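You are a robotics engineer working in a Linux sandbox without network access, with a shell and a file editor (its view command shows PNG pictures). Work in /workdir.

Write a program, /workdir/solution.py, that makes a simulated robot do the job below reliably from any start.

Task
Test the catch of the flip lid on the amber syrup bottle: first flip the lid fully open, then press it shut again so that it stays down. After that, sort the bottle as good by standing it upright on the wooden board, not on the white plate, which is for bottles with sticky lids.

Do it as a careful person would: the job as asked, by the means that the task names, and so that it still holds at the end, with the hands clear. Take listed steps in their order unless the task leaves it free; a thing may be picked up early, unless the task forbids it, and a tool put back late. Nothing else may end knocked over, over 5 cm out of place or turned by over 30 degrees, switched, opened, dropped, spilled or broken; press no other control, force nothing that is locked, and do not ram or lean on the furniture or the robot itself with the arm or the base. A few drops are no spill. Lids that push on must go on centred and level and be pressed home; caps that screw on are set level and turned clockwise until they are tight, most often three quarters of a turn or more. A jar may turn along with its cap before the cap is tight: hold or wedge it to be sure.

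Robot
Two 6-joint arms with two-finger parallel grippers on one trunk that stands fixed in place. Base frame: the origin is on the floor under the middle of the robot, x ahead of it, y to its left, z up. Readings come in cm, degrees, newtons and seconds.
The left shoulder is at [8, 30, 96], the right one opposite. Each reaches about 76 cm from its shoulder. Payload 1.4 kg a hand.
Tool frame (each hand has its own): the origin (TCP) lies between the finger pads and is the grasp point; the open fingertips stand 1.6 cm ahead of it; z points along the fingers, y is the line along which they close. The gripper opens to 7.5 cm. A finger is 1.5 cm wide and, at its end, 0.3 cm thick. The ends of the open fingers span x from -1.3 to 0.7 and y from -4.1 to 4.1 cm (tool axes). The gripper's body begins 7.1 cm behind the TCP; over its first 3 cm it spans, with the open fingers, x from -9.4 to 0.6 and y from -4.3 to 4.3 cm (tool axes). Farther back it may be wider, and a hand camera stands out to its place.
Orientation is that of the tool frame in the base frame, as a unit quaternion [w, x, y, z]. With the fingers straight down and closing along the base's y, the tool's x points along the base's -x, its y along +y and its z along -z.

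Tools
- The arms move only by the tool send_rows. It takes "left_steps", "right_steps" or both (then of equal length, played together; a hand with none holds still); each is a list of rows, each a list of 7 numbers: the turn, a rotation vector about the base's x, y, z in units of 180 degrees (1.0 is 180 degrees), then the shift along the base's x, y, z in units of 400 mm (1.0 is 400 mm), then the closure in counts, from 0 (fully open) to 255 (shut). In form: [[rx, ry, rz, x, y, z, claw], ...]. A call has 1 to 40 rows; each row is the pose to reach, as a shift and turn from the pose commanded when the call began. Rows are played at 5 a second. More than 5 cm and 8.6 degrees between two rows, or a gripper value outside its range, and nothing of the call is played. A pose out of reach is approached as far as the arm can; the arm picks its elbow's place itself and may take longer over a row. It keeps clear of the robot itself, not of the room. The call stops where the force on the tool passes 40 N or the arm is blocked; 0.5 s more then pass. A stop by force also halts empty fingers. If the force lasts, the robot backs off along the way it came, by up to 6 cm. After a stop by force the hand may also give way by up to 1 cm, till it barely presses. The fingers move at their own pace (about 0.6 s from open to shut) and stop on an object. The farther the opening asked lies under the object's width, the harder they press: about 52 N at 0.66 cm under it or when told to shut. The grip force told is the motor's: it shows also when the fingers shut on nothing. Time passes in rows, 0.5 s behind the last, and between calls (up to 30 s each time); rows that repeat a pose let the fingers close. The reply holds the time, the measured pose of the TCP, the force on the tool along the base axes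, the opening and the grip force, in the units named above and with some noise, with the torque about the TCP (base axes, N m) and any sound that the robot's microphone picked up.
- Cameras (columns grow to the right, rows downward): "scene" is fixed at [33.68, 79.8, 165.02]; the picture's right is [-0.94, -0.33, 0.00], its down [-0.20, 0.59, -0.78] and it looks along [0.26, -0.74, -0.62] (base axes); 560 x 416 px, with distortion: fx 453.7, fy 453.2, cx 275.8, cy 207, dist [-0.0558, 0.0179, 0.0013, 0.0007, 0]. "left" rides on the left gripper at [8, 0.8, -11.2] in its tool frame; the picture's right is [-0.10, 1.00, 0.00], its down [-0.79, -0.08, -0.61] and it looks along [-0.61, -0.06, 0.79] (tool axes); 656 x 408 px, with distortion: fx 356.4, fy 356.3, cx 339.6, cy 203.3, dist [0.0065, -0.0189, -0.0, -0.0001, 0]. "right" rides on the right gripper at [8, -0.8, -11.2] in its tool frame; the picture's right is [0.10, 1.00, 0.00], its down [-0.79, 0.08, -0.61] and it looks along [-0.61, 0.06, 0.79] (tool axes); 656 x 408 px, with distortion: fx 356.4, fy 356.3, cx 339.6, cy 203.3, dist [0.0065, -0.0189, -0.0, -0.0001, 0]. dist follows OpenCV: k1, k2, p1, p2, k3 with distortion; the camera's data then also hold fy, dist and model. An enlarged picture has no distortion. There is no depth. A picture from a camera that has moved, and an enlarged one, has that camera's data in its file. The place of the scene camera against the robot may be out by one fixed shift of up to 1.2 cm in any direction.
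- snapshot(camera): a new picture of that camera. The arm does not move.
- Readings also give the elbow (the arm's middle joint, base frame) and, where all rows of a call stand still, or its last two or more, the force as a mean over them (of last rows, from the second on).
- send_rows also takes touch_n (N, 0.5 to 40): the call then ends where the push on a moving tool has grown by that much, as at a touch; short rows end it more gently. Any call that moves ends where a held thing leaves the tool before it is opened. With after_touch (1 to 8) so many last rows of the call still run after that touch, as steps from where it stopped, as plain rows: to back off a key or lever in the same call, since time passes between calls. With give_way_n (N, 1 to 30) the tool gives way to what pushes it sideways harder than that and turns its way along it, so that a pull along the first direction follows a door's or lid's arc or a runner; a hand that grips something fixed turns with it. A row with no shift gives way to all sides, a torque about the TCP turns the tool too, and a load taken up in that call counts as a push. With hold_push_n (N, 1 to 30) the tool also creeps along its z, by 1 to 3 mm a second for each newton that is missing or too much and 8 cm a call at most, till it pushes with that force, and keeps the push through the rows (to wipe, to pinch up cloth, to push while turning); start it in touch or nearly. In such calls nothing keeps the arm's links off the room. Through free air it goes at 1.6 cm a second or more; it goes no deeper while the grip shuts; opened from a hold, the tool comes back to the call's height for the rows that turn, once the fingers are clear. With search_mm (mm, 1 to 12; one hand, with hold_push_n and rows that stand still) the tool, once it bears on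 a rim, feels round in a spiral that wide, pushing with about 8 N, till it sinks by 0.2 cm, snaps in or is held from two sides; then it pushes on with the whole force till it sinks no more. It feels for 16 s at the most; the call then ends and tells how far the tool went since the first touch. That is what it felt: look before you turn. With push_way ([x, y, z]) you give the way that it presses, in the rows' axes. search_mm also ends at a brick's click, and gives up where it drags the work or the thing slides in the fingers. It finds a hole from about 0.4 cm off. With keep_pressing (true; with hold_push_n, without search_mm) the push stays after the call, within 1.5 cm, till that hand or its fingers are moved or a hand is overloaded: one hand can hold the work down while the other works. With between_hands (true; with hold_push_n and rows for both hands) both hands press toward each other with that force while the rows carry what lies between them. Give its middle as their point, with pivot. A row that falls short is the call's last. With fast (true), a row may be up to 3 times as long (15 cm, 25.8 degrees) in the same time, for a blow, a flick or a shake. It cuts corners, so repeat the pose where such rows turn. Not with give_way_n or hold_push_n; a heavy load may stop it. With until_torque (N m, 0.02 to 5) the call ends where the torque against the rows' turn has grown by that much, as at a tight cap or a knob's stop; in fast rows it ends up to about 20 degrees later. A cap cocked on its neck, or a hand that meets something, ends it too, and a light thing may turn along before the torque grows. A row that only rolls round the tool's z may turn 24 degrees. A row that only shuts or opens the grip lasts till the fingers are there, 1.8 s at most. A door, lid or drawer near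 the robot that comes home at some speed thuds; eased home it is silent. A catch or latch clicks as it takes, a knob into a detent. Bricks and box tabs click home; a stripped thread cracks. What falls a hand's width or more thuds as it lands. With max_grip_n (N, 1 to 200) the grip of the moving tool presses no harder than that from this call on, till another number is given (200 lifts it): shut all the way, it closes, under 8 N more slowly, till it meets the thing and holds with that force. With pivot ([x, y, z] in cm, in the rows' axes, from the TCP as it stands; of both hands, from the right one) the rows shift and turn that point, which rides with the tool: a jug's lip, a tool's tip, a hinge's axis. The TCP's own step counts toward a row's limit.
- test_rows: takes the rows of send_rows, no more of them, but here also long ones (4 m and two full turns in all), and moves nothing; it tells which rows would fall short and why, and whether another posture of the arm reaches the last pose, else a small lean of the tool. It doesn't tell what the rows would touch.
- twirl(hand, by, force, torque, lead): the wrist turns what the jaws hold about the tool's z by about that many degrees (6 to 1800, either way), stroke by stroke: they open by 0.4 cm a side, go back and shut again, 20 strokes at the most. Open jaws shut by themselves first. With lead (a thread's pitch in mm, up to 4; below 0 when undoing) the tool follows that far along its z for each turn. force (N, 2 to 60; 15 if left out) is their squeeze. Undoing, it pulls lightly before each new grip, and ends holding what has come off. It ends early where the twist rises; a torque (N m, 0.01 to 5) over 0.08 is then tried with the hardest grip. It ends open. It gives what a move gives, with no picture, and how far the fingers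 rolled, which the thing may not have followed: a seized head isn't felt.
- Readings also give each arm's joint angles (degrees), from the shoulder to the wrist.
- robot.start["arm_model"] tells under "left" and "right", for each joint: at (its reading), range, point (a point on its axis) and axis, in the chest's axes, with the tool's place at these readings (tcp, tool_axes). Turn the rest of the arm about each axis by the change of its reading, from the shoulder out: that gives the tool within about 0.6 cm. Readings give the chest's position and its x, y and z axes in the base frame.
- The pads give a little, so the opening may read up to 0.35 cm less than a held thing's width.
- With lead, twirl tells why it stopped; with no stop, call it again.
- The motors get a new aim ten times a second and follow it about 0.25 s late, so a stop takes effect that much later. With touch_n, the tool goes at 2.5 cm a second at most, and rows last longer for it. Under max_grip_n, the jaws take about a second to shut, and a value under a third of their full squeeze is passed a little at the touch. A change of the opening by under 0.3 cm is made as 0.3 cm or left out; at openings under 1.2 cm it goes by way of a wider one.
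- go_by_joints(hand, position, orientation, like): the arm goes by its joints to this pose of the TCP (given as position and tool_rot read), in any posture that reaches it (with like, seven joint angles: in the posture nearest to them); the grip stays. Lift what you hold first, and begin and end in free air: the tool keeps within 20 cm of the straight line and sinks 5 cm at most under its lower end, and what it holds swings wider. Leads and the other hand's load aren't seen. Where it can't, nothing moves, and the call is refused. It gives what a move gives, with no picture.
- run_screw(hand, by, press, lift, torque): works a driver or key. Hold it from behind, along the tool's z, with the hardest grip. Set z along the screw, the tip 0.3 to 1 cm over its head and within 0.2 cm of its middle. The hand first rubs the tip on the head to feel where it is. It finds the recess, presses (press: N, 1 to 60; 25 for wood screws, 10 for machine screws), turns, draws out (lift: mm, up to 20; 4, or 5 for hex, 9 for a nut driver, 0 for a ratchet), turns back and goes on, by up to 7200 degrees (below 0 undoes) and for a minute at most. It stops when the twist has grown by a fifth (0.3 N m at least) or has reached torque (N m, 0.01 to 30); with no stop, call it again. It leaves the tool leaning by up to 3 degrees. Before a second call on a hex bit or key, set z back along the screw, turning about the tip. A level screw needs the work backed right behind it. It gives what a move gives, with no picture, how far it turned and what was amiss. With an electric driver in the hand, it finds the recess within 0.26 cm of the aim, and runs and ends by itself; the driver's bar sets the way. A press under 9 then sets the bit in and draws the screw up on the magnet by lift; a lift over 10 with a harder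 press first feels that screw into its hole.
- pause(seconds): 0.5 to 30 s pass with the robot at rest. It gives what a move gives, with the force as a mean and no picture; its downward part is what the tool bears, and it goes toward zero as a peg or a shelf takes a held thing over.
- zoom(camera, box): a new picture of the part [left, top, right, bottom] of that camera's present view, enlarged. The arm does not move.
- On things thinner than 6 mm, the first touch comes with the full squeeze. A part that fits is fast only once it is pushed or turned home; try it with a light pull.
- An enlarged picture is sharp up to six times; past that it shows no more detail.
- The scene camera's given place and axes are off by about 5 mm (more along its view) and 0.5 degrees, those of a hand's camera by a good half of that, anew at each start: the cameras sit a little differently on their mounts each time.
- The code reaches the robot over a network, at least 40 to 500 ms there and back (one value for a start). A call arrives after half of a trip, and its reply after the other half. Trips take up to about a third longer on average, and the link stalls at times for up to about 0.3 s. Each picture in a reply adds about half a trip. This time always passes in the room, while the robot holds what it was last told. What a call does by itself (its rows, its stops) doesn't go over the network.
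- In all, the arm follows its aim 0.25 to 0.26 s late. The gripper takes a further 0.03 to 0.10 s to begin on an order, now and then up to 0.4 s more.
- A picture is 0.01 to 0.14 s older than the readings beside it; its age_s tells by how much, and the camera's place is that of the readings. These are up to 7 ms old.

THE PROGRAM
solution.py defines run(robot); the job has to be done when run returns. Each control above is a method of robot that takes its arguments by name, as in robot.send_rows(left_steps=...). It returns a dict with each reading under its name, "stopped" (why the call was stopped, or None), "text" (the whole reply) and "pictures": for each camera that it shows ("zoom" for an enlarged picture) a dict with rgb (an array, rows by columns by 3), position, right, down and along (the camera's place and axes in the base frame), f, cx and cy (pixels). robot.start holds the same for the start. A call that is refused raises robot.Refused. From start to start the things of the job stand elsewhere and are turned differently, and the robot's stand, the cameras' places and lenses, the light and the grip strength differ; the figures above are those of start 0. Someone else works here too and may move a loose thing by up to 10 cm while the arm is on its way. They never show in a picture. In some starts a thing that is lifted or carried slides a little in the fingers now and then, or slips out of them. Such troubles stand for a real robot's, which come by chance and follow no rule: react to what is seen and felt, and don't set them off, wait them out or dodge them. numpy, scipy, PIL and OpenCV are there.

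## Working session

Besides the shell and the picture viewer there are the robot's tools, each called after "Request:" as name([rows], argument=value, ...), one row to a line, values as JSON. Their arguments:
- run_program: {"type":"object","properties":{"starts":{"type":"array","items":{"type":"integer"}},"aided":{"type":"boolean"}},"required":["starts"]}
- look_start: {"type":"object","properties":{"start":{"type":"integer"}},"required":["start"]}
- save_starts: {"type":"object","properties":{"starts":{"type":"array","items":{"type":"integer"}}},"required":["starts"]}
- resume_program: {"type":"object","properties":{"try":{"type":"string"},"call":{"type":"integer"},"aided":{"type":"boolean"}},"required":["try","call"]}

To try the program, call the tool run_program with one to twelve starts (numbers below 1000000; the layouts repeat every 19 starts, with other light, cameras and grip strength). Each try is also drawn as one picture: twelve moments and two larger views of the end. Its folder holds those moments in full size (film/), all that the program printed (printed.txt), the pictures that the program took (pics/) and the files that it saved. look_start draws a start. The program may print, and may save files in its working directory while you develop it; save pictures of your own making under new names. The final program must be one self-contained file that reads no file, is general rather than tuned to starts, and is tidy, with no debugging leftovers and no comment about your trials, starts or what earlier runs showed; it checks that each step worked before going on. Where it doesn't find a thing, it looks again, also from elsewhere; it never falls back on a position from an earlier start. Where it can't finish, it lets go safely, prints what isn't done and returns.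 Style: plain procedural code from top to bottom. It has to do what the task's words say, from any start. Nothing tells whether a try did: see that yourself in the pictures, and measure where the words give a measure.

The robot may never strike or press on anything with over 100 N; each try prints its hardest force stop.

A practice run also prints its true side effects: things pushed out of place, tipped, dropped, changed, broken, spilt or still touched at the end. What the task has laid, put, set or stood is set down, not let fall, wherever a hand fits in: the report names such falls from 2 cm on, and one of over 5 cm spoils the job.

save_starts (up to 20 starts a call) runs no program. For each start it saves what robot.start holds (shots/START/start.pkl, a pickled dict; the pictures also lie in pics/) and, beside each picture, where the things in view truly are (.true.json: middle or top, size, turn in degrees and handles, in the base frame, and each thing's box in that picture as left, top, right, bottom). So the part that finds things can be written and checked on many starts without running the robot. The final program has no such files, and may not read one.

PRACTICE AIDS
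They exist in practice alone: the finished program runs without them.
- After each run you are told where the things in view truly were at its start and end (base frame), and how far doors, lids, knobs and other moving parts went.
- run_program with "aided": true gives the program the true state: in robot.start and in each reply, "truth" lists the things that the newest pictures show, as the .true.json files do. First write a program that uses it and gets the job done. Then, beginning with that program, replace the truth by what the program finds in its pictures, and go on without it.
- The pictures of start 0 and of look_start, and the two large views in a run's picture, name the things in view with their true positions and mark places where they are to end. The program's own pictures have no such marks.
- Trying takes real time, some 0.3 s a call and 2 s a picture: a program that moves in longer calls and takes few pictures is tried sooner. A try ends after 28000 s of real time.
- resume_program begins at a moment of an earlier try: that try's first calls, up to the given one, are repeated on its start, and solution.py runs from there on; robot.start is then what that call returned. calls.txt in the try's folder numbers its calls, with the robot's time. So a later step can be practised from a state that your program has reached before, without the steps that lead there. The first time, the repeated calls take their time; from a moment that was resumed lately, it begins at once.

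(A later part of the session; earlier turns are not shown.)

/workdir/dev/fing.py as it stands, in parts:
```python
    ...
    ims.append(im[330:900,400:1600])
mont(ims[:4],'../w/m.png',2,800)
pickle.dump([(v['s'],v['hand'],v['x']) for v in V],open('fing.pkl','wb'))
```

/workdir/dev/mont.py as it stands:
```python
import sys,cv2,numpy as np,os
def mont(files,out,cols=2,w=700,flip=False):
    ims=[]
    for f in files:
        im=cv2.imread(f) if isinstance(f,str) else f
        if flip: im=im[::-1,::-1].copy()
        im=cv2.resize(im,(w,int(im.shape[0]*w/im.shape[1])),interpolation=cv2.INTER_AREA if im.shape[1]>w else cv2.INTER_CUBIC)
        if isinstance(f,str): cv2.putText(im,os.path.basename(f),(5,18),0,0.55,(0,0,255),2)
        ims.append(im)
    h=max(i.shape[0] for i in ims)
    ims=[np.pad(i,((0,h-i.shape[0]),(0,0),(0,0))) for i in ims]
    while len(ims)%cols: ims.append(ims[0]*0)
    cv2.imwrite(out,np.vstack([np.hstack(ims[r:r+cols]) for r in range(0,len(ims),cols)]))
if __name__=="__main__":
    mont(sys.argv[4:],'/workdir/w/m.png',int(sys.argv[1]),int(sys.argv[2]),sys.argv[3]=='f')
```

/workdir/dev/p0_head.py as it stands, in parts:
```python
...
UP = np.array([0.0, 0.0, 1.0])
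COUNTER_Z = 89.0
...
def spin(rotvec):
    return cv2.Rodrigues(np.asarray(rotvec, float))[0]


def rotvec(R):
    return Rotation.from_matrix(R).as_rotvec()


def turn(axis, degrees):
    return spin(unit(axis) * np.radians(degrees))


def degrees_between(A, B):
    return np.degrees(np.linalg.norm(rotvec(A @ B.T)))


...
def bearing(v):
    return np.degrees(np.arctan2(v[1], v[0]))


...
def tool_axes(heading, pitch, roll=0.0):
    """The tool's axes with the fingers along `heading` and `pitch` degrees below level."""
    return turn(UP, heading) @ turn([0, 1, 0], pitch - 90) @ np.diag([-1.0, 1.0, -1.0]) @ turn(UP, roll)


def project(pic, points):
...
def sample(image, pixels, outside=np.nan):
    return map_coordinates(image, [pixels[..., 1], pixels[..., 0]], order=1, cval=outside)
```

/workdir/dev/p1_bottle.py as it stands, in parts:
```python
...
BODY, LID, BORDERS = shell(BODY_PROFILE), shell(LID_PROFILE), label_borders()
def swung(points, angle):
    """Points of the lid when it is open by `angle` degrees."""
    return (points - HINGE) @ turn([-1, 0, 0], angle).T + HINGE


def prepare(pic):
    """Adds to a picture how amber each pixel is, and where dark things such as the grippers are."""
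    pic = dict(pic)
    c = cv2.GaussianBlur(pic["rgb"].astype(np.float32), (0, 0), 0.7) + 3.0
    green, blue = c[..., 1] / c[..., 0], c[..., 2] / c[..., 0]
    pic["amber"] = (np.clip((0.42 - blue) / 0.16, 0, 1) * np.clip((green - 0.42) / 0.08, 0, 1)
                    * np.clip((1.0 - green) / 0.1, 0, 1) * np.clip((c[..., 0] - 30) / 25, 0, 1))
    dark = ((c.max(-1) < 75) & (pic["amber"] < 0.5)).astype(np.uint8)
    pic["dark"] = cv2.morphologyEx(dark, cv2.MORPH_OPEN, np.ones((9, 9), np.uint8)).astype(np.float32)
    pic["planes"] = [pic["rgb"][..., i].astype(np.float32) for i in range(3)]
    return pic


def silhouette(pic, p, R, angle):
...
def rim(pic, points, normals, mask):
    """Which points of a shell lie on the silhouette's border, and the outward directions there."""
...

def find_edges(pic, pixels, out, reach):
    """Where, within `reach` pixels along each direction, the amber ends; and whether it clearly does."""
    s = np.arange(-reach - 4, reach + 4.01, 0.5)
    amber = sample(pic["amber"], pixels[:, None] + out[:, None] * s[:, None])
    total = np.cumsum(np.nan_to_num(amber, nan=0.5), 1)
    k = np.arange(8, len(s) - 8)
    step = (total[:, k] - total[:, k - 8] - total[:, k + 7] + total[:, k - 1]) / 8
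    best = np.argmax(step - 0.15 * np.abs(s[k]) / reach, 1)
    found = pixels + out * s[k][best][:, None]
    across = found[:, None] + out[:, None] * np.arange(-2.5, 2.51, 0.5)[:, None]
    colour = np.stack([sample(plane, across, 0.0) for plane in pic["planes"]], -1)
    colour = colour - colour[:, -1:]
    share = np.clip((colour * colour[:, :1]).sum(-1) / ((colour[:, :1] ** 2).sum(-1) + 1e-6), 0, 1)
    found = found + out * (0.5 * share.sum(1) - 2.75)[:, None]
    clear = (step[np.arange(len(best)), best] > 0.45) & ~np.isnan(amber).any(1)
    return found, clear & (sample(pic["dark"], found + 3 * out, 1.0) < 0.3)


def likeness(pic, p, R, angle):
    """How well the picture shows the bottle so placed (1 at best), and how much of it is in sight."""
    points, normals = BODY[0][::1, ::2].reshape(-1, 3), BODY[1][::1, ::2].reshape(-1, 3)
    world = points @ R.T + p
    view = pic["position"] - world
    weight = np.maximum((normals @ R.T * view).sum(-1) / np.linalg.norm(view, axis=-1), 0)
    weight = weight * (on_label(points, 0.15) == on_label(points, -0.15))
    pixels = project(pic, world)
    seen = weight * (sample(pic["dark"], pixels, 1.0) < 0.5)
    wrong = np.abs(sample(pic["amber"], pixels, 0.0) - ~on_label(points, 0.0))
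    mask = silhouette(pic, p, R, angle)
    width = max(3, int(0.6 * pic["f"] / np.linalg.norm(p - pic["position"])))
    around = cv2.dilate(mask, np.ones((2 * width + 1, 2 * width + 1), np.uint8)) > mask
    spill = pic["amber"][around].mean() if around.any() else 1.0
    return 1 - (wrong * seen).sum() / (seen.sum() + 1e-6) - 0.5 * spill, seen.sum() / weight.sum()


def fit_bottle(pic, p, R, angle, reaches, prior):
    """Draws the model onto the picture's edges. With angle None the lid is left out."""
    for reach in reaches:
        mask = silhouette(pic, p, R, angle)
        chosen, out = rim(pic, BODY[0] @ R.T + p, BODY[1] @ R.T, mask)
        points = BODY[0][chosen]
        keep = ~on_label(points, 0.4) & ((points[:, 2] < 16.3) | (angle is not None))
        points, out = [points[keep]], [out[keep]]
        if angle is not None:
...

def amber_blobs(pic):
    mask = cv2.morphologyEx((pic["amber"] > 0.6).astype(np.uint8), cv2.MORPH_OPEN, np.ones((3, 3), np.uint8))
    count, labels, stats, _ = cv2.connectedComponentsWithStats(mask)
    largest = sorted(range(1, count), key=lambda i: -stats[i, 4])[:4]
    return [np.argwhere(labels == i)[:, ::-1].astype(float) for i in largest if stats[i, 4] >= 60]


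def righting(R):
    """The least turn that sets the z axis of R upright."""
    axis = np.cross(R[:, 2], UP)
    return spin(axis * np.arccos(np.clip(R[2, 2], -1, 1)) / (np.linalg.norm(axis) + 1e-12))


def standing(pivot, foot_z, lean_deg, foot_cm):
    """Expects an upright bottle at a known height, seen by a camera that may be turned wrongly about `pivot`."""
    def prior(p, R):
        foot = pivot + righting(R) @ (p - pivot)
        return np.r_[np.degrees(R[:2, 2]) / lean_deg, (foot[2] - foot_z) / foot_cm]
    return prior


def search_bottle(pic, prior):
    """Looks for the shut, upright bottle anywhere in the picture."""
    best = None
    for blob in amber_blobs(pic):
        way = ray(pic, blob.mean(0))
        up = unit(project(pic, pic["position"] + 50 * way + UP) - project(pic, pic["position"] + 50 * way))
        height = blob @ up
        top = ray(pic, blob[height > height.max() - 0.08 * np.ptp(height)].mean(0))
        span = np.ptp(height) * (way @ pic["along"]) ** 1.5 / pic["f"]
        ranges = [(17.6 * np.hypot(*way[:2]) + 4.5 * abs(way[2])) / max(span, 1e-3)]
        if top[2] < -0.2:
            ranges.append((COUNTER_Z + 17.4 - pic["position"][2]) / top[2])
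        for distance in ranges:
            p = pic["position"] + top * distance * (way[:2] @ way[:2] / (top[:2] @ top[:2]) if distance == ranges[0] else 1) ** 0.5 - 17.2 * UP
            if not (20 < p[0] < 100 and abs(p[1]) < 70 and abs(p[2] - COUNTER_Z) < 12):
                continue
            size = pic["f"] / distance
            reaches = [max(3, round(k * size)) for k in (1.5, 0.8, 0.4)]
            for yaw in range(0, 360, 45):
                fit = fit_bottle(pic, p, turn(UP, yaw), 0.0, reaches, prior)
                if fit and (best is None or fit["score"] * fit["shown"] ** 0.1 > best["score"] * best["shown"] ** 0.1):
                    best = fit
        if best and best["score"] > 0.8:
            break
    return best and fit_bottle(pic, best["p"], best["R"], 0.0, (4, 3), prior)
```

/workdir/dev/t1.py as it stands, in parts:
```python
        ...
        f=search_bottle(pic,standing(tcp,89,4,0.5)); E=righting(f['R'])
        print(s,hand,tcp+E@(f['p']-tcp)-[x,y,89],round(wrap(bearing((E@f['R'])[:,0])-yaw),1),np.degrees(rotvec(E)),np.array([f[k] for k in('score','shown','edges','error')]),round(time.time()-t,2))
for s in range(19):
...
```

View /workdir/w/m.png

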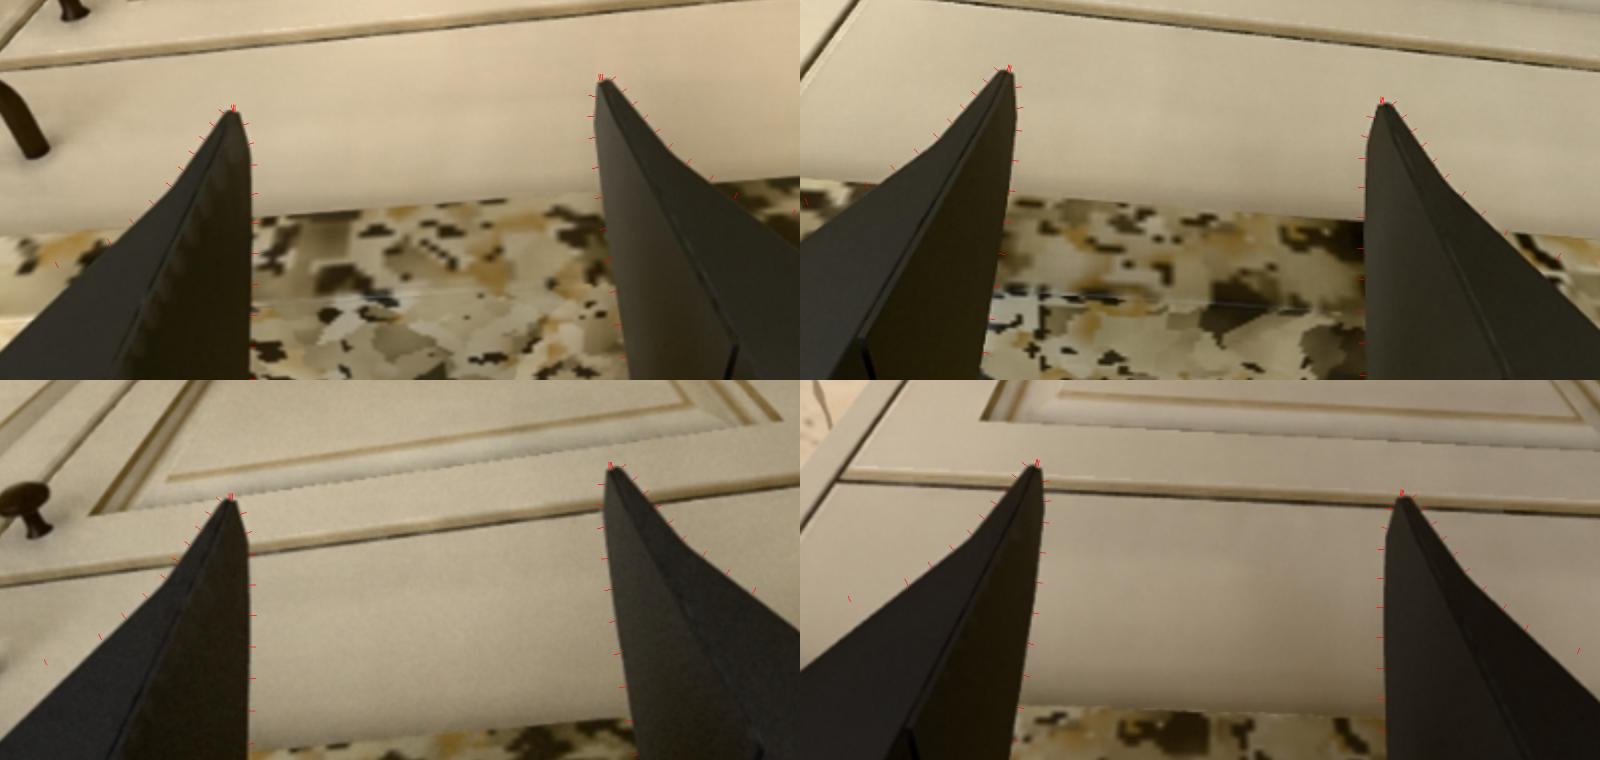

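```bash
cd /workdir/dev; cat > p2_arm.py <<'EOF'

# ---------------------------------------------------------------- the arms

class Trouble(Exception):
    """A step did not work out."""


def read_pose(reply, hand):
    w, x, y, z = reply[hand + "_tool_rot"]
    return np.array(reply[hand + "_position"], float), Rotation.from_quat([x, y, z, w]).as_matrix()


def forward(job, hand, angles):
    """The tool's pose and the joints' places at these joint angles."""
    model = job["robot"].start["arm_model"][hand]
    R, t, joints = np.eye(3), np.array(job["robot"].start["chest position"], float), []
    for point, axis, at, angle in zip(np.array(model["point"]), np.array(model["axis"]), model["at"], angles):
        joints.append((R @ point + t, R @ axis))
        step = spin(axis * np.radians(angle - at))
        t, R = t + R @ (point - step @ point), R @ step
    return R @ model["tcp"] + t, R @ np.array(model["tool_axes"]).T, np.array(joints)


def slack(job, hand, p, R):
    """By how many degrees the joints stay inside their ranges at this pose; below zero if it is out of reach."""
    low, high = np.array(job["robot"].start["arm_model"][hand]["range"]).T
    side = 1 if hand == "left" else -1
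    angles = np.array([-side * bearing(p - [6, 30 * side, 0]), 15, 0, 90, 20, 90, 0])
    for _ in range(30):
        q, S, joints = forward(job, hand, angles)
        miss = np.r_[p - q, 20 * rotvec(R @ S.T)]
        if np.linalg.norm(miss) < 0.05:
            elbow = angles[3] - 20
            return min(np.minimum(angles - low, high - angles)[high > low].min(), elbow)
        J = np.radians(np.hstack([np.cross(joints[:, 1], q - joints[:, 0]), 20 * joints[:, 1]]).T)
        change = J.T @ np.linalg.solve(J @ J.T + 1e-4 * np.eye(6), miss)
        angles = angles + change * min(1, 25 / np.abs(change).max())
    return -99.0


def tool_pose(job, hand):
    """The tool's pose as read, with the lean put right that its camera has shown."""
    p, R = read_pose(job["reply"], hand)
    return p, job["lean"][hand] @ R


def between(start, goals, step, turn_step):
    """Poses along straight lines from `start` through `goals`."""
    poses, (p, R) = [], start
    for q, S in goals:
        twist = rotvec(S @ R.T)
        n = int(max(1, np.ceil(np.linalg.norm(q - p) / step), np.ceil(np.degrees(np.linalg.norm(twist)) / turn_step)))
        poses += [(p + (q - p) * k / n, spin(twist * k / n) @ R) for k in range(1, n + 1)]
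        p, R = q, S
    return poses


def drive(job, hand, aims, step=3.0, turn_step=7.0, rest=0, **options):
    """Leads the arm's aim through these poses. Returns why it was stopped, or None."""
    poses = between(job["aim"][hand], aims, step, turn_step)
    poses += poses[-1:] * rest
    while poses:
        part, poses = poses[:40], poses[40:]
        p, R = job["aim"][hand]
        rows = [np.r_[rotvec(S @ R.T) / np.pi, (q - p) / 40, job["claw"][hand]].tolist() for q, S in part]
        job["reply"] = reply = job["robot"].send_rows(**{hand + "_steps": rows}, **options)
        job["aim"][hand] = part[-1]
        if reply["stopped"] or hand + " hand out of reach" in reply["text"]:
            p, R = read_pose(reply, hand)
            shift, twist = job["trim"][hand]
            job["aim"][hand] = p + shift, twist @ R
            return reply["stopped"] or "out of reach"
    return None


def aim_for(job, hand, p, R):
    shift, twist = job["trim"][hand]
    return p + shift, twist @ job["lean"][hand].T @ R


def move(job, hand, goals, **options):
    return drive(job, hand, [aim_for(job, hand, p, R) for p, R in goals], **options)


def nudge(job, hand, shift, **options):
    p, R = job["aim"][hand]
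    return drive(job, hand, [(p + shift, R)], **options)


def settle(job, hand, p, R, within=0.15, tries=4, **options):
    """Goes to a pose in free air, and trims the aim until the soft joints have really brought the tool there."""
    for _ in range(tries):
        stop = move(job, hand, [(p, R)], **options)
        if stop:
            return stop
        q, S = tool_pose(job, hand)
        if np.linalg.norm(p - q) < within and degrees_between(R, S) < 8 * within:
            break
        shift, twist = job["trim"][hand]
        job["trim"][hand] = shift + 0.8 * (p - q), spin(0.8 * rotvec(R @ S.T)) @ twist
    return None


def set_gap(job, hand, gap, **options):
    job["claw"][hand] = round(255 * (1 - gap / 7.5))
    return nudge(job, hand, np.zeros(3), rest=2, **options)


# ---------------------------------------------------------------- the hands' cameras

def finger_outline():
    """Points of the open fingers' outline in tool axes, and the direction in which it runs on from each."""
    outer = [(0.6, y, z) for z, y in ((1.5, 4.04), (1, 4.14), (0.5, 4.23), (0, 4.32), (-0.5, 4.4), (-1, 4.5), (-1.5, 4.68), (-2, 4.89))]
    inner = [(-0.7 - 0.87 * (1.6 - z), 3.79 + max(0, -0.055 * z), z) for z in np.arange(1.5, -2.1, -0.5)]
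    points = np.array(outer + inner + [(0.2, 3.76, 1.6), (-0.3, 3.76, 1.6)] + [(0.55, y, 1.63) for y in (3.84, 3.87, 3.9)])
    ways = np.array([(0, -0.25, 1)] * 8 + [(-0.87, 0, -1)] * 8 + [(-1, 0, 0)] * 2 + [(0, -1, 0)] * 3)
    return np.vstack([points, points * [1, -1, 1]]), np.vstack([ways, ways * [-1, 1, -1]])


def mount_error(pic, p, R):
    """How far the camera sits off its given place, in tool axes, judged by where it shows the open fingers."""
    points, ways = finger_outline()
    along = project(pic, (points + 0.02 * ways) @ R.T + p) - project(pic, points @ R.T + p)
    out = along[:, ::-1] * [-1, 1] / np.linalg.norm(along, axis=1, keepdims=True)
    grey = cv2.GaussianBlur(pic["rgb"].mean(-1).astype(np.float32), (0, 0), 0.8)
    best = np.zeros(3)
    for span, step, side in ((1.05, 0.07, 2.5), (0.15, 0.015, 1.2)):
        line = np.arange(-span, span + 1e-6, step)
        shifts = best + np.stack(np.meshgrid(line, line, line), -1).reshape(-1, 3)
        pixels = project(pic, (points - shifts[:, None]) @ R.T + p)
        contrast = sample(grey, pixels + side * out, 0.0) - sample(grey, pixels - side * out, 0.0)
        best = shifts[np.argmax(np.tanh(contrast / 80).mean(1))]
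    return best


def picture(job, camera):
    pic = prepare(job["robot"].snapshot(camera=camera)["pictures"][camera])
    if camera != "scene":
        pic["position"] = pic["position"] + read_pose(job["reply"], camera)[1] @ job["mount"][camera]
    return pic


def look(job, hand, bottle, angle=0.0, foot_z=COUNTER_Z, foot_cm=0.6):
    """Measures the upright bottle with a hand's camera, and from it how the hand truly leans."""
    pic = picture(job, hand)
    tcp, lean = read_pose(job["reply"], hand)[0], job["lean"][hand]
    prior = standing(tcp, foot_z, 4.0, foot_cm)
    fit = None
    if bottle:
        fit = fit_bottle(pic, tcp + lean.T @ (bottle["p"] - tcp), lean.T @ bottle["R"], angle, (30, 20, 12, 6, 4, 3), prior)
    if (not fit or fit["score"] < 0.8) and angle == 0:
        fit = search_bottle(pic, prior)
    note(job, "look", hand, pic, fit)
    if not fit or fit["score"] < 0.7:
        return None
    job["lean"][hand] = lean = righting(fit["R"])
    return dict(fit, p=tcp + lean @ (fit["p"] - tcp), R=lean @ fit["R"])


def begin(robot):
    job = {"robot": robot, "reply": robot.start, "aim": {}, "trim": {}, "lean": {}, "claw": {}, "mount": {}}
    for hand in ("left", "right"):
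        job["aim"][hand] = read_pose(robot.start, hand)
        job["trim"][hand] = np.zeros(3), np.eye(3)
        job["lean"][hand] = np.eye(3)
        job["claw"][hand] = 0
        job["mount"][hand] = mount_error(robot.start["pictures"][hand], *job["aim"][hand])
    return job

EOF
cat > dbg.py <<'EOF'

import pickle
np.set_printoptions(precision=2, suppress=True, linewidth=170)
LOG = []
def note(job, kind, hand, pic, fit):
    LOG.append((kind, hand, {k: v for k, v in pic.items() if k not in ("amber", "dark", "planes")}, fit, {k: v for k, v in job["reply"].items() if k != "pictures"}))
def lidnow(job):
    t = [t for t in job["reply"].get("truth", []) if "lid" in t["name"]]
    b = [t for t in job["reply"].get("truth", []) if t["name"] == "cane syrup bottle"]
    return (t[0]["now"] if t else None), ((b[0]["centre"], b[0]["yaw"], b[0]["tilt"]) if b else None)
def show(job, hand, tag=""):
    r = job["reply"]; p, R = read_pose(r, hand)
    extra = [l for l in r["text"].split("\n") if not l.startswith(("left_", "right_", "time", "chest", "left joints", "right joints"))]
    print(tag, hand[0], p, "lag", job["aim"][hand][0] - p, round(degrees_between(job["aim"][hand][1], R), 1), "F", r[hand + "_ft_force"], "gap", r[hand + "_finger_gap"], lidnow(job), extra or "")
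def showfit(tag, job, hand, b):
    print(tag, hand[0], b and (b["p"], round(bearing(b["R"][:, 0]), 1), np.degrees(rotvec(job["lean"][hand])), np.array([b[k] for k in ("score", "shown", "edges", "error")])))
EOF
cat > e2.py <<'EOF'

def at(b, point, heading, pitch, roll=0.0, tip=0.0):
    R = b["R"] @ tool_axes(heading, pitch, roll)
    return b["p"] + b["R"] @ np.array(point, float) - tip * R[:, 2], R

def run(robot):
    try: main(robot)
    finally: pickle.dump(LOG, open("log.pkl", "wb"))

def main(robot):
    job = begin(robot)
    print(job["mount"])
    for hand, sy in (("right", -30), ("left", 30)):
        move(job, hand, [(np.array([27, sy, 103.]), tool_axes(0, 70)), (np.array([28, sy, 110.]), tool_axes(0, 45))]); show(job, hand)
    pic = picture(job, "scene")
    b = search_bottle(pic, standing(pic["position"], COUNTER_Z, 0.5, 0.5))
    b["R"] = righting(b["R"]) @ b["R"]; b["p"][2] = COUNTER_Z
    showfit("scene", job, "left", b)
    for back, up in ((13, 2), (9, 0), (5, 0)):
        settle(job, "left", *at(b, [-back, 0, 9 + up], 0, 13), within=0.3); show(job, "left")
        b = look(job, "left", b); showfit("look", job, "left", b)
    settle(job, "left", *at(b, [-0.8, 0, 9], 0, 13), step=1.0); show(job, "left")
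    set_gap(job, "left", 0, max_grip_n=40); show(job, "left")
    nudge(job, "left", -0.5 * UP, step=0.3); show(job, "left")
    set_gap(job, "right", 0)
    for back in (8, 4, 1.5):
        settle(job, "right", *at(b, [0, -1.84 - back, 16.05], 90, 0, 90, 1.62), within=0.1); show(job, "right")
        b = look(job, "right", b); showfit("look", job, "right", b)
    p, R = at(b, [0, -1.84 - 1, 16.05], 90, 0, 90, 1.62)
    settle(job, "right", p, R, within=0.1); show(job, "right")
    for k in range(5):
        nudge(job, "right", 0.3 * R[:, 2], rest=2); show(job, "right", "in")
    note(job, "pic", "right", picture(job, "right"), None)
    for k in range(10):
        nudge(job, "right", 0.4 * UP, rest=2); show(job, "right", "up")
        if k % 3 == 0: note(job, "pic", "right", picture(job, "right"), None)
    show(job, "left")
EOF
cat p0_head.py p1_bottle.py p2_arm.py dbg.py e2.py > ../solution.py
cat > t2.py <<'EOF'
exec(open('p0_head.py').read()+open('p1_bottle.py').read()+open('p2_arm.py').read()+open('dbg.py').read())
import time
for s,hand,x in pickle.load(open('fing.pkl','rb'))[:14]:
    st=pickle.load(open(f'../shots/{s}/start.pkl','rb')); t=time.time()
    print(s,hand,mount_error(st['pictures'][hand],*read_pose(st,hand)),-x[:3],np.degrees(x[3:]),round(time.time()-t,2))
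EOF
python3 t2.py
```

```text
0 left [ 0.1  -0.03 -0.14] [ 0.09 -0.04 -0.22] [-0.07 -0.15  0.12] 0.53
0 right [-0.11  0.34 -0.1 ] [-0.19  0.29 -0.18] [ 0.15 -0.38  0.08] 0.39
1 left [ 0.04 -0.18  0.37] [-0.02 -0.21  0.29] [-0.02 -0.34  0.16] 0.4
1 right [ 0.34 -0.17 -0.17] [ 0.36 -0.09 -0.2 ] [-0.2   0.08 -0.22] 0.36
2 left [-0.08 -0.11  0.1 ] [-0.11 -0.1   0.07] [ 0.01 -0.11 -0.07] 0.24
2 right [ 0.   -0.22  0.06] [-0.03 -0.19 -0.01] [-0.25 -0.21  0.05] 0.3
3 left [-0.11 -0.4   0.26] [-0.1  -0.42  0.22] [0.01 0.03 0.07] 0.34
3 right [ 0.28  0.06 -0.08] [ 0.24  0.03 -0.21] [ 0.13 -0.36 -0.03] 0.33
4 left [ 0.27  0.2  -0.43] [ 0.34  0.13 -0.33] [0.18 0.43 0.15] 0.35
4 right [ 0.4   0.07 -0.21] [ 0.39 -0.04 -0.32] [ 0.44 -0.13  0.12] 0.32
5 left [-0.02 -0.08  0.11] [-0.   -0.08  0.08] [-0.06  0.09  0.07] 0.28
5 right [-0.19 -0.14 -0.25] [-0.12 -0.12 -0.2 ] [-0.33  0.41  0.25] 0.24
6 left [ 0.04  0.06 -0.05] [ 0.09  0.   -0.05] [0.26 0.22 0.03] 0.24
6 right [-0.28  0.02  0.38] [-0.15 -0.02  0.44] [-0.05  0.65  0.24] 0.23
```

Request:
run_program(starts=[8], aided=true)

```text
start 8: the program crashed; ended at 17 s after 10 calls; force stops 0; side effects: none; picture: runs/006_start8/film.png
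truly, at the start (base frame, cm): cane syrup bottle flip lid middle [54.0, 5.2, 106.1], turned to -0.0 degrees (shut 0.0, open 150.0); cane syrup bottle middle [54.0, 5.2, 97.3], turned -48.0 degrees; cutting board middle [68.2, 35.1, 90.1], turned -1.0 degrees; side plate middle [60.0, -23.7, 90.0], turned 0.0 degrees; dish cabinet drawer middle [54.2, 2.5, 76.2], slid to 0.0 (shut 0.0, open 39.0)
truly, at the end (base frame, cm): cane syrup bottle flip lid middle [54.0, 5.2, 106.1], turned to -0.0 degrees (shut 0.0, open 150.0); cane syrup bottle middle [54.0, 5.2, 97.3], turned -48.0 degrees; cutting board middle [68.2, 35.1, 90.1], turned -1.0 degrees; side plate middle [60.0, -23.7, 90.0], turned 0.0 degrees
truly, parts that move: cane syrup bottle flip lid turns from 0 (shut) to 150 (open) degrees: -0 at the start, -0 to -0 on the way, -0 at the end; dish cabinet drawer slides from 0 (shut) to 390 (open) mm: 0 at the start, 0 to 0 on the way, 0 at the end
{'left': array([ 0.  , -0.04,  0.11]), 'right': array([ 0.1 , -0.35, -0.21])}
 r [ 27.85 -29.95 110.01] lag [ 0.15 -0.05 -0.01] 0.6 F [0.6, 0.4, 5.1] gap 7.5 (-0.0, ([54.0, 5.2, 97.3], -48.0, 0)) 
 l [ 27.86  29.9  109.82] lag [0.14 0.1  0.18] 0.5 F [-0.8, 1.8, 1.5] gap 7.5 (-0.0, ([54.0, 5.2, 97.3], -48.0, 0)) 
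scene l (array([53.87,  5.02, 89.  ]), np.float64(-49.3), array([0., 0., 0.]), array([  0.9 ,   1.  , 198.  ,   0.42]))
 l [45.34 14.89 99.89] lag [ 0.21 -0.2   0.15] 0.5 F [-1.8, 0.0, 0.0] gap 7.5 (-0.0, ([54.0, 5.2, 97.3], -48.0, 0)) 
look l (array([53.79,  4.58, 88.91]), np.float64(-53.0), array([ 2.64, -1.2 ,  0.  ]), array([  0.85,   0.8 , 110.  ,   0.26]))
 l [48.29 11.83 97.82] lag [ 0.24 -0.24  0.13] 0.7 F [-5.2, 2.4, 0.5] gap 7.5 (-0.0, ([54.0, 5.2, 97.3], -48.0, 0)) 
look l (array([54.92,  2.76, 89.58]), np.float64(-66.7), array([ 6.97, -0.88,  0.  ]), array([ 0.83,  0.97, 83.  ,  0.6 ]))
 l [52.96  7.46 98.81] lag [ 0.14 -0.29 -0.19] 0.7 F [-2.3, 0.4, -0.7] gap 7.5 (-0.0, ([54.0, 5.2, 97.3], -48.0, 0)) 
look l None
Traceback (most recent call last):
  File "solution.py", line 495, in run
    try: main(robot)
         ~~~~^^^^^^^
  File "solution.py", line 510, in main
    settle(job, "left", *at(b, [-0.8, 0, 9], 0, 13), step=1.0); show(job, "left")
                         ~~^^^^^^^^^^^^^^^^^^^^^^^^
  File "solution.py", line 491, in at
    R = b["R"] @ tool_axes(heading, pitch, roll)
        ~^^^^^
TypeError: 'NoneType' object is not subscriptable
```

```bash
cd /workdir/dev; cat > vlog.py <<'EOF'
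import sys,os
os.chdir('/workdir/dev')
exec(open('p0_head.py').read()+open('p1_bottle.py').read())
import pickle
from mont import mont
def overlay(pic,fit,angle=0.0):
    pic=prepare(pic); im=pic['rgb'][:,:,::-1].copy()
    if fit:
        m=silhouette(pic,fit['p'],fit['R'],fit.get('angle',angle))
        cs,_=cv2.findContours(m,cv2.RETR_LIST,cv2.CHAIN_APPROX_NONE)
        for c in cs:
            for q in c[::3,0]: im[q[1],q[0]]=(255,60,0)
    return im
if __name__=='__main__':
    L=pickle.load(open(f'../runs/{sys.argv[1]}/log.pkl','rb'))
    sel=eval(sys.argv[2]) if len(sys.argv)>2 else range(len(L))
    cols=int(sys.argv[3]) if len(sys.argv)>3 else 3
    ims=[]
    print(len(L))
    for i in sel:
        kind,hand,pic,fit,rep=L[i]
        im=overlay(pic,fit)
        k=int(np.argmax([-pic['down'][2],pic['right'][2],pic['down'][2],-pic['right'][2]]))
        im=np.ascontiguousarray(np.rot90(im,k))
        if k%2: im=np.pad(im[124:532],((0,0),(124,124),(0,0)))
        cv2.putText(im,f'{i} {kind} {hand}',(5,20),0,0.6,(0,0,255),2); ims.append(im)
    mont(ims,'../w/m.png',cols,int(sys.argv[4]) if len(sys.argv)>4 else 560)
EOF
python3 vlog.py 006_start8
```

```text
3
```

View /workdir/w/m.png

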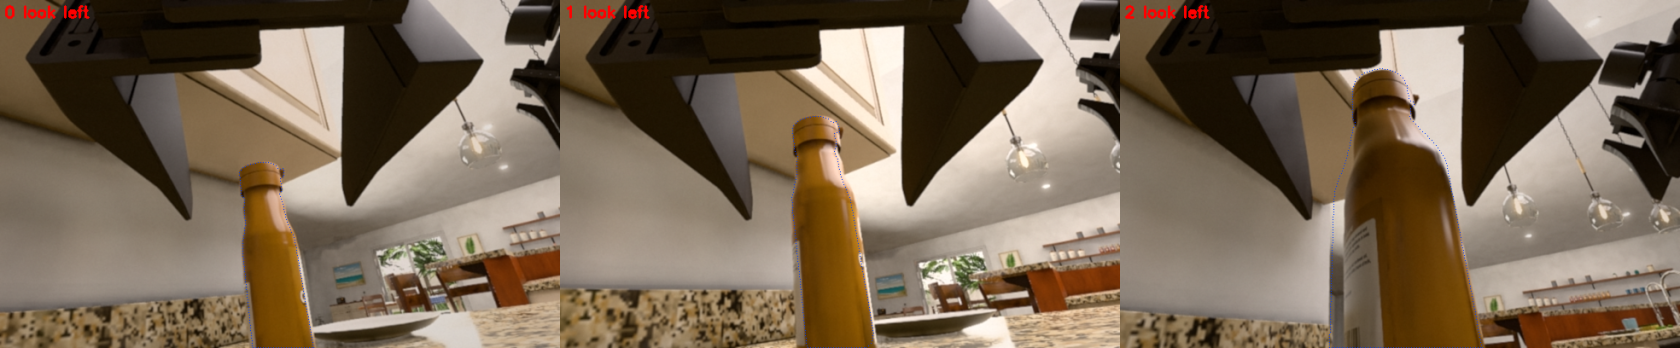

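```bash
cd /workdir/dev; python3 - <<'EOF'
from vlog import *
L=pickle.load(open('../runs/006_start8/log.pkl','rb'))
ims=[]
for i in (0,1):
    pic=prepare(L[i][2]); im=overlay(pic,L[i][3])
    ims+=[cv2.resize(x[::-1,::-1][120:408,250:400],None,fx=3,fy=3,interpolation=cv2.INTER_NEAREST) for x in (im,np.dstack([(pic['amber']*255).astype(np.uint8)]*2+[(pic['dark']*255).astype(np.uint8)]))]
mont(ims,'../w/m.png',4,450)
EOF
```

```text
(no output)
```

View /workdir/w/m.png

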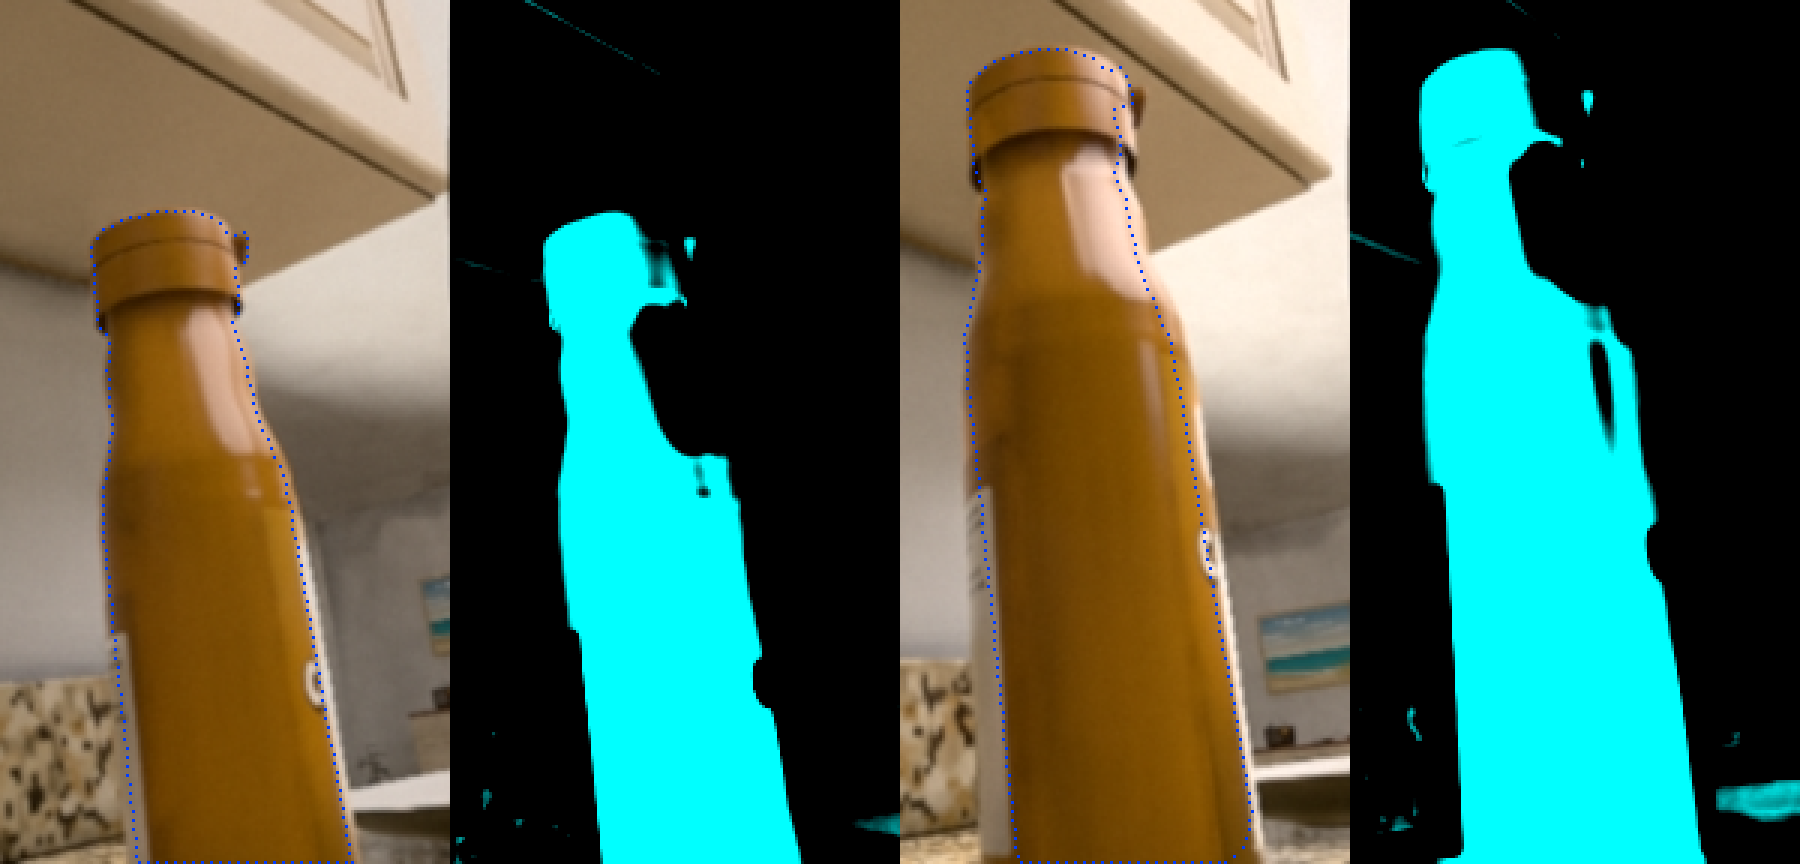

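```bash
cd /workdir/dev; python3 - <<'EOF'
s=open('p1_bottle.py').read()
a=s.index('def find_edges'); b=s.index('def likeness')
s=s[:a]+'''def edge_odds(pic, pixels, out, offsets, glint):
    """For offsets along each outward direction: how much the picture there looks like the amber's border."""
    pad = 2 * (glint + 4)
    s = np.arange(offsets[0] - pad / 2, offsets[-1] + pad / 2 + 0.01, 0.5)
    line = pixels[:, None] + out[:, None] * s[:, None]
    amber = sample(pic["amber"], line, 0.0)
    colour = np.stack([sample(plane, line, 0.0) for plane in pic["planes"]], -1)
    hidden = sample(pic["dark"], line, 1.0)
    k = np.arange(pad, len(s) - pad)
    slope = np.linalg.norm(np.roll(colour, -2, 1) - np.roll(colour, 2, 1), axis=-1)
    crest = (slope[:, k] / (np.max([slope[:, k + i] for i in range(-4, 5)], 0) + 1e-6)) ** 8
    inside, outside = amber[:, k - 3] + amber[:, k - 6], amber[:, k + 4] + amber[:, k + 7]
    near = np.max([amber[:, k - i] for i in range(2, pad, 2)], 0)
    odds = crest * np.tanh(slope[:, k] / 1.2) * (1 - outside / 2) * (0.15 + 0.25 * inside + 0.35 * near)
    return odds * (1 - hidden[:, k + 6])


'''+s[b:]
a=s.index('def fit_bottle'); b=s.index('def amber_blobs')
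s=s[:a]+'''def model_edges(pic, p, R, angle):
    """The model's points that should show as edges, and their directions away from the amber."""
    mask = silhouette(pic, p, R, angle)
    chosen, out = rim(pic, BODY[0] @ R.T + p, BODY[1] @ R.T, mask)
    keep = (BODY[0][chosen][:, 2] < 16.3) | (angle is not None)
    points, out = [BODY[0][chosen][keep]], [out[keep]]
    if angle is not None:
        lid = swung(LID[0], angle)
        chosen, lid_out = rim(pic, lid @ R.T + p, LID[1] @ (R @ turn([-1, 0, 0], angle)).T, mask)
        points.append(lid[chosen])
        out.append(lid_out)
    view = pic["position"] - (BORDERS[0] @ R.T + p)
    shown = (BORDERS[2] @ R.T * view).sum(-1) > 0.3 * np.linalg.norm(view, axis=-1)
    inward = project(pic, BORDERS[1][shown] @ R.T + p) - project(pic, BORDERS[0][shown] @ R.T + p)
    points.append(BORDERS[0][shown])
    out.append(inward / (np.linalg.norm(inward, axis=1, keepdims=True) + 1e-9))
    return np.vstack(points), np.vstack(out)


def fit_bottle(pic, p, R, angle, reaches, prior):
    """Draws the model onto the picture's edges, from `reaches` cm off. With angle None the lid is left out."""
    for reach in reaches:
        points, out = model_edges(pic, p, R, angle)
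        if len(points) < 30:
            return None
        middle = p + 9 * R[:, 2]
        scale = pic["f"] / max((middle - pic["position"]) @ pic["along"], 8.0)
        offsets = np.arange(-1, 1.001, 0.5 / np.ceil(reach * scale + 2)) * np.ceil(reach * scale + 2)
        pixels = project(pic, points @ R.T + p)
        odds = edge_odds(pic, pixels, out, offsets, int(0.25 * scale))

        def placed(x):
            dR = spin(x[3:] / 10)
            return middle + dR @ (p - middle) + x[:3], dR @ R

        def shifts(x):
            q, S = placed(x)
            return np.r_[((project(pic, points @ S.T + q) - pixels) * out).sum(1), prior(q, S)]

        n, x, now = len(points), np.zeros(6), shifts(np.zeros(6))
        J = np.array([(shifts(0.01 * e) - now) / 0.01 for e in np.eye(6)]).T
        for blur in np.geomspace(max(reach * scale / 1.5, 0.8), max(reach * scale / 5, 0.8), 12):
            at = now + J @ x
            pull = odds ** (1 + (blur > 3)) * np.exp(-0.5 * ((offsets - at[:n, None]) / blur) ** 2)
            support = pull.sum(1)
            weight = np.r_[support / (support + 0.4) / (2 + 0.5 * blur) ** 2, np.ones(len(now) - n)]
            miss = np.r_[pull @ offsets / (support + 1e-9), np.zeros(len(now) - n)] - at
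            x = x + np.linalg.solve(J.T @ (J * weight[:, None]) + 0.05 * np.eye(6), J.T @ (weight * miss))
        p, R = placed(x)
    score, shown = likeness(pic, p, R, angle)
    return {"p": p, "R": R, "score": score, "shown": shown, "edges": (support / (support + 0.4)).mean()}


'''+s[b:]
s=s.replace('''pic["planes"] = [pic["rgb"][..., i].astype(np.float32) for i in range(3)]''','''pic["planes"] = [cv2.GaussianBlur(np.sqrt(pic["rgb"][..., i] + 8.0), (0, 0), 0.6) for i in range(3)]''')
s=s.replace('''            size = pic["f"] / distance
            reaches = [max(3, round(k * size)) for k in (1.5, 0.8, 0.4)]
''','').replace('0.0, reaches, prior)','0.0, (1.5, 0.7, 0.3), prior)').replace('0.0, (4, 3), prior)','0.0, (0.4, 0.2), prior)')
open('p1_bottle.py','w').write(s)
s=open('p2_arm.py').read().replace('(30, 20, 12, 6, 4, 3)','(2.5, 1.5, 0.8, 0.4, 0.2)'); open('p2_arm.py','w').write(s)
for f in ('t1.py','dbg.py'):
    s=open(f).read().replace(",'error'","").replace(', "error"',''); open(f,'w').write(s)
EOF
cat >> t1.py <<'EOF'
from vlog import overlay,mont
L=pickle.load(open('../runs/006_start8/log.pkl','rb')); ims=[]
for k,h,pic,fit,rep in L:
    pic=prepare(pic); tcp=np.array(rep['left_position'])
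    f=fit_bottle(pic,np.array([54,5.2,89]),turn(UP,-48),0,(2.5,1.5,.8,.4,.2),standing(tcp,89,4,.6)); E=righting(f['R'])
    print(tcp+E@(f['p']-tcp),bearing(f['R'][:,0]),np.degrees(rotvec(E)),f['score'],f['edges'])
EOF
python3 t1.py
```

```text
3 right [1.04 0.29 0.1 ] 1.7 [2.17 1.88 0.  ] [0.94 1.   0.79] 0.57
3 right [ 1.09  0.32 -0.05] 0.6 [1.9  1.56 0.  ] [0.91 1.   0.76] 0.58
3 right [ 0.38  0.52 -0.07] 0.9 [2.71 0.92 0.  ] [0.91 1.   0.75] 0.55
3 left [0.58 0.26 0.29] 0.7 [ 0.2  -1.32  0.  ] [0.9  1.   0.68] 0.56
3 left [0.54 0.31 0.14] 2.2 [ 2.42 -0.49  0.  ] [0.95 1.   0.71] 0.58
15 right [-0.01  1.45  0.63] 1.4 [-0.59  1.9   0.  ] [0.94 1.   0.74] 0.59
15 right [-0.1   0.86  0.39] 0.9 [-0.49  3.68  0.  ] [0.91 1.   0.67] 0.35
15 right [-0.35  0.47  0.12] 0.7 [1.05 3.59 0.  ] [0.93 1.   0.71] 0.31
15 left [-0.08  0.22  0.51] 3.4 [3.83 1.95 0.  ] [0.9  1.   0.66] 0.58
15 left [-0.37 -0.4   0.9 ] 0.9 [4.08 1.73 0.  ] [0.94 1.   0.69] 0.59
0 [-0.43 -1.16  0.41] -0.7 [0.87 1.   0.69] 0.75
1 [ 0.79 -0.24 -0.28] 60.7 [0.69 1.   0.39] 0.34
2 [0.85 0.13 0.03] 2.7 [0.85 1.   0.68] 0.45
3 [ 0.1   0.19 -0.13] 2.7 [0.87 1.   0.71] 0.21
4 [-1.06  1.18  0.48] -0.1 [0.91 1.   0.75] 0.53
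5 [-0.65 -2.01 -0.14] 2.3 [0.87 1.   0.65] 0.48
6 [ 0.34 -0.58  0.1 ] 1.7 [0.89 1.   0.67] 0.48
7 [ 0.72 -0.49  0.18] 0.6 [0.93 1.   0.71] 0.53
8 [-0.14  0.03 -0.12] -1.2 [0.9  1.   0.67] 0.63
9 [-0.27 -0.39 -0.93] -1.7 [0.88 1.   0.73] 0.21
10 [ 1.88  2.22 -0.45] -0.1 [0.88 1.   0.69] 0.25
11 [ 0.28  0.07 -0.52] -1.4 [0.84 1.   0.72] 0.28
12 [0.88 0.75 0.39] -0.9 [0.93 1.   0.74] 0.48
13 [ 0.1  -0.71 -0.23] 1.0 [0.87 1.   0.63] 0.49
14 [ 0.34 -1.68  0.41] -1.6 [0.89 1.   0.69] 0.61
15 [1.32 2.73 0.09] 0.6 [0.92 1.   0.7 ] 0.61
16 [-0.91  0.2   0.05] -2.5 [0.88 1.   0.72] 0.33
17 [ 0.66  1.76 -0.27] -1.3 [0.83 1.   0.59] 0.34
18 [ 0.59 -1.52 -0.19] 2.7 [0.89 1.   0.73] 0.6
[54.98  2.97 89.14] -60.36069855153903 [ 5.45 -0.99  0.  ] 0.8582249856207904 0.6055725247152663
[54.85  2.81 89.19] -67.45025106373694 [ 8.05 -0.1   0.  ] 0.8297173447642342 0.5075550227559337
[53.42  5.22 90.65] -64.36378296406265 [-5.01 -6.63  0.  ] 0.744526622561418 0.35341602937429684
```

```bash
cd /workdir/dev; python3 - <<'EOF'
s=open('e2.py').read()
a=s.index('    for back, up in ((13'); b=s.index('    settle(job, "left", *at(b, [-0.8')
s=s[:a]+'''    for back, up, pitch in ((14, 13, 45), (8, 10, 38)):
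        settle(job, "left", *at(b, [-back, 0, up], 0, pitch), within=0.3); show(job, "left")
        b = look(job, "left", b); showfit("look", job, "left", b)
    settle(job, "left", *at(b, [-6, 0, 9], 0, 13), within=0.3); show(job, "left")
    showfit("look", job, "left", look(dict(job, lean=dict(job["lean"])), "left", b))
'''+s[b:]
open('e2.py','w').write(s)
EOF
cat p0_head.py p1_bottle.py p2_arm.py dbg.py e2.py > ../solution.py
```

```text
(no output)
```

Request:
run_program(starts=[8], aided=true)

```text
start 8: the program ran to its end; ended at 68 s after 47 calls; force stops 4, the hardest at 40 N; side effects: syrup bottle is still touched; picture: runs/007_start8/film.png
truly, at the start (base frame, cm): cane syrup bottle flip lid middle [54.0, 5.2, 106.1], turned to -0.0 degrees (shut 0.0, open 150.0); cane syrup bottle middle [54.0, 5.2, 97.3], turned -48.0 degrees; cutting board middle [68.2, 35.1, 90.1], turned -1.0 degrees; side plate middle [60.0, -23.7, 90.0], turned 0.0 degrees; dish cabinet drawer middle [54.2, 2.5, 76.2], slid to 0.0 (shut 0.0, open 39.0)
truly, at the end (base frame, cm): cane syrup bottle flip lid middle [54.8, 6.1, 106.1], turned to -0.0 degrees (shut 0.0, open 150.0); cane syrup bottle middle [54.6, 6.0, 97.4], turned -52.0 degrees; cutting board middle [68.2, 35.1, 90.1], turned -1.0 degrees; side plate middle [60.0, -23.7, 90.0], turned 0.0 degrees
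truly, parts that move: cane syrup bottle flip lid turns from 0 (shut) to 150 (open) degrees: -0 at the start, -0 to -0 on the way, -0 at the end; dish cabinet drawer slides from 0 (shut) to 390 (open) mm: 0 at the start, 0 to 0 on the way, 0 at the end
3.6] gap 0.0 (-0.0, ([54.6, 6.0, 97.4], -52.0, 2)) 
up r [ 64.08   6.45 103.25] lag [-0.2  -0.08  1.85] 2.8 F [12.7, 4.5, 0.3] gap 0.0 (-0.0, ([54.6, 6.0, 97.4], -52.0, 2)) ['stops so far: 1, the hardest at 40 N', 'stopped in row 2 (right hand): the force on the tool passed its limit at 40 N (the readings are from after the stop); the commanded pose is now the measured one']
up r [ 63.94   6.39 104.33] lag [-0.06 -0.02  1.17] 2.1 F [-6.3, -2.7, -1.7] gap 0.0 (-0.0, ([54.6, 6.0, 97.4], -52.0, 2)) ['stops so far: 1, the hardest at 40 N']
up r [ 63.95   6.35 102.66] lag [-0.2  -0.08  1.85] 2.8 F [12.7, 3.6, -0.1] gap 0.0 (-0.0, ([54.6, 6.0, 97.4], -52.0, 2)) ['stops so far: 2, the hardest at 40 N', 'stopped in row 3 (right hand): the force on the tool passed its limit at 40 N (the readings are from after the stop); the commanded pose is now the measured one']
up r [ 63.91   6.31 102.44] lag [-0.16 -0.04  2.47] 3.2 F [-0.4, 0.0, -2.0] gap 0.0 (-0.0, ([54.6, 6.0, 97.4], -52.0, 2)) ['stops so far: 2, the hardest at 40 N']
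up r [ 63.74   6.29 104.3 ] lag [ 0.01 -0.02  1.01] 1.8 F [-6.6, -2.2, -1.5] gap 0.0 (-0.0, ([54.6, 6.0, 97.4], -52.0, 2)) ['stops so far: 2, the hardest at 40 N']
up r [ 63.71   6.3  100.94] lag [-0.2  -0.08  1.85] 2.8 F [2.4, 1.1, -3.2] gap 0.0 (-0.0, ([54.6, 6.0, 97.4], -52.0, 2)) ['stops so far: 3, the hardest at 40 N', 'stopped in row 3 (right hand): the force on the tool passed its limit at 40 N (the readings are from after the stop); the commanded pose is now the measured one']
up r [ 63.55   6.28 104.21] lag [-0.04 -0.06 -1.02] 1.6 F [-8.3, -3.7, -1.1] gap 0.0 (-0.0, ([54.6, 6.0, 97.4], -52.0, 2)) ['stops so far: 3, the hardest at 40 N']
up r [ 63.42   6.27 104.02] lag [ 0.09 -0.05 -0.43] 0.9 F [-21.5, -7.7, -3.4] gap 0.0 (-0.0, ([54.6, 6.0, 97.4], -52.0, 2)) ['stops so far: 3, the hardest at 40 N']
up r [ 63.61   6.21 100.97] lag [-0.2  -0.08  1.85] 2.8 F [2.0, 1.0, -1.4] gap 0.0 (-0.0, ([54.6, 6.0, 97.4], -52.0, 2)) ['stops so far: 4, the hardest at 40 N', 'stopped in row 2 (right hand): the force on the tool passed its limit at 40 N (the readings are from after the stop); the commanded pose is now the measured one']
up r [ 63.58   6.12 102.47] lag [-0.17  0.01  0.75] 1.7 F [-10.1, -3.1, -2.6] gap 0.0 (-0.0, ([54.6, 6.0, 97.4], -52.0, 2)) ['stops so far: 4, the hardest at 40 N']
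 l [55.06  5.39 98.08] lag [-0.71 -0.88 -0.8 ] 2.4 F [-0.3, 0.6, 0.4] gap 4.46 (-0.0, ([54.6, 6.0, 97.4], -52.0, 2)) ['stops so far: 4, the hardest at 40 N']
```

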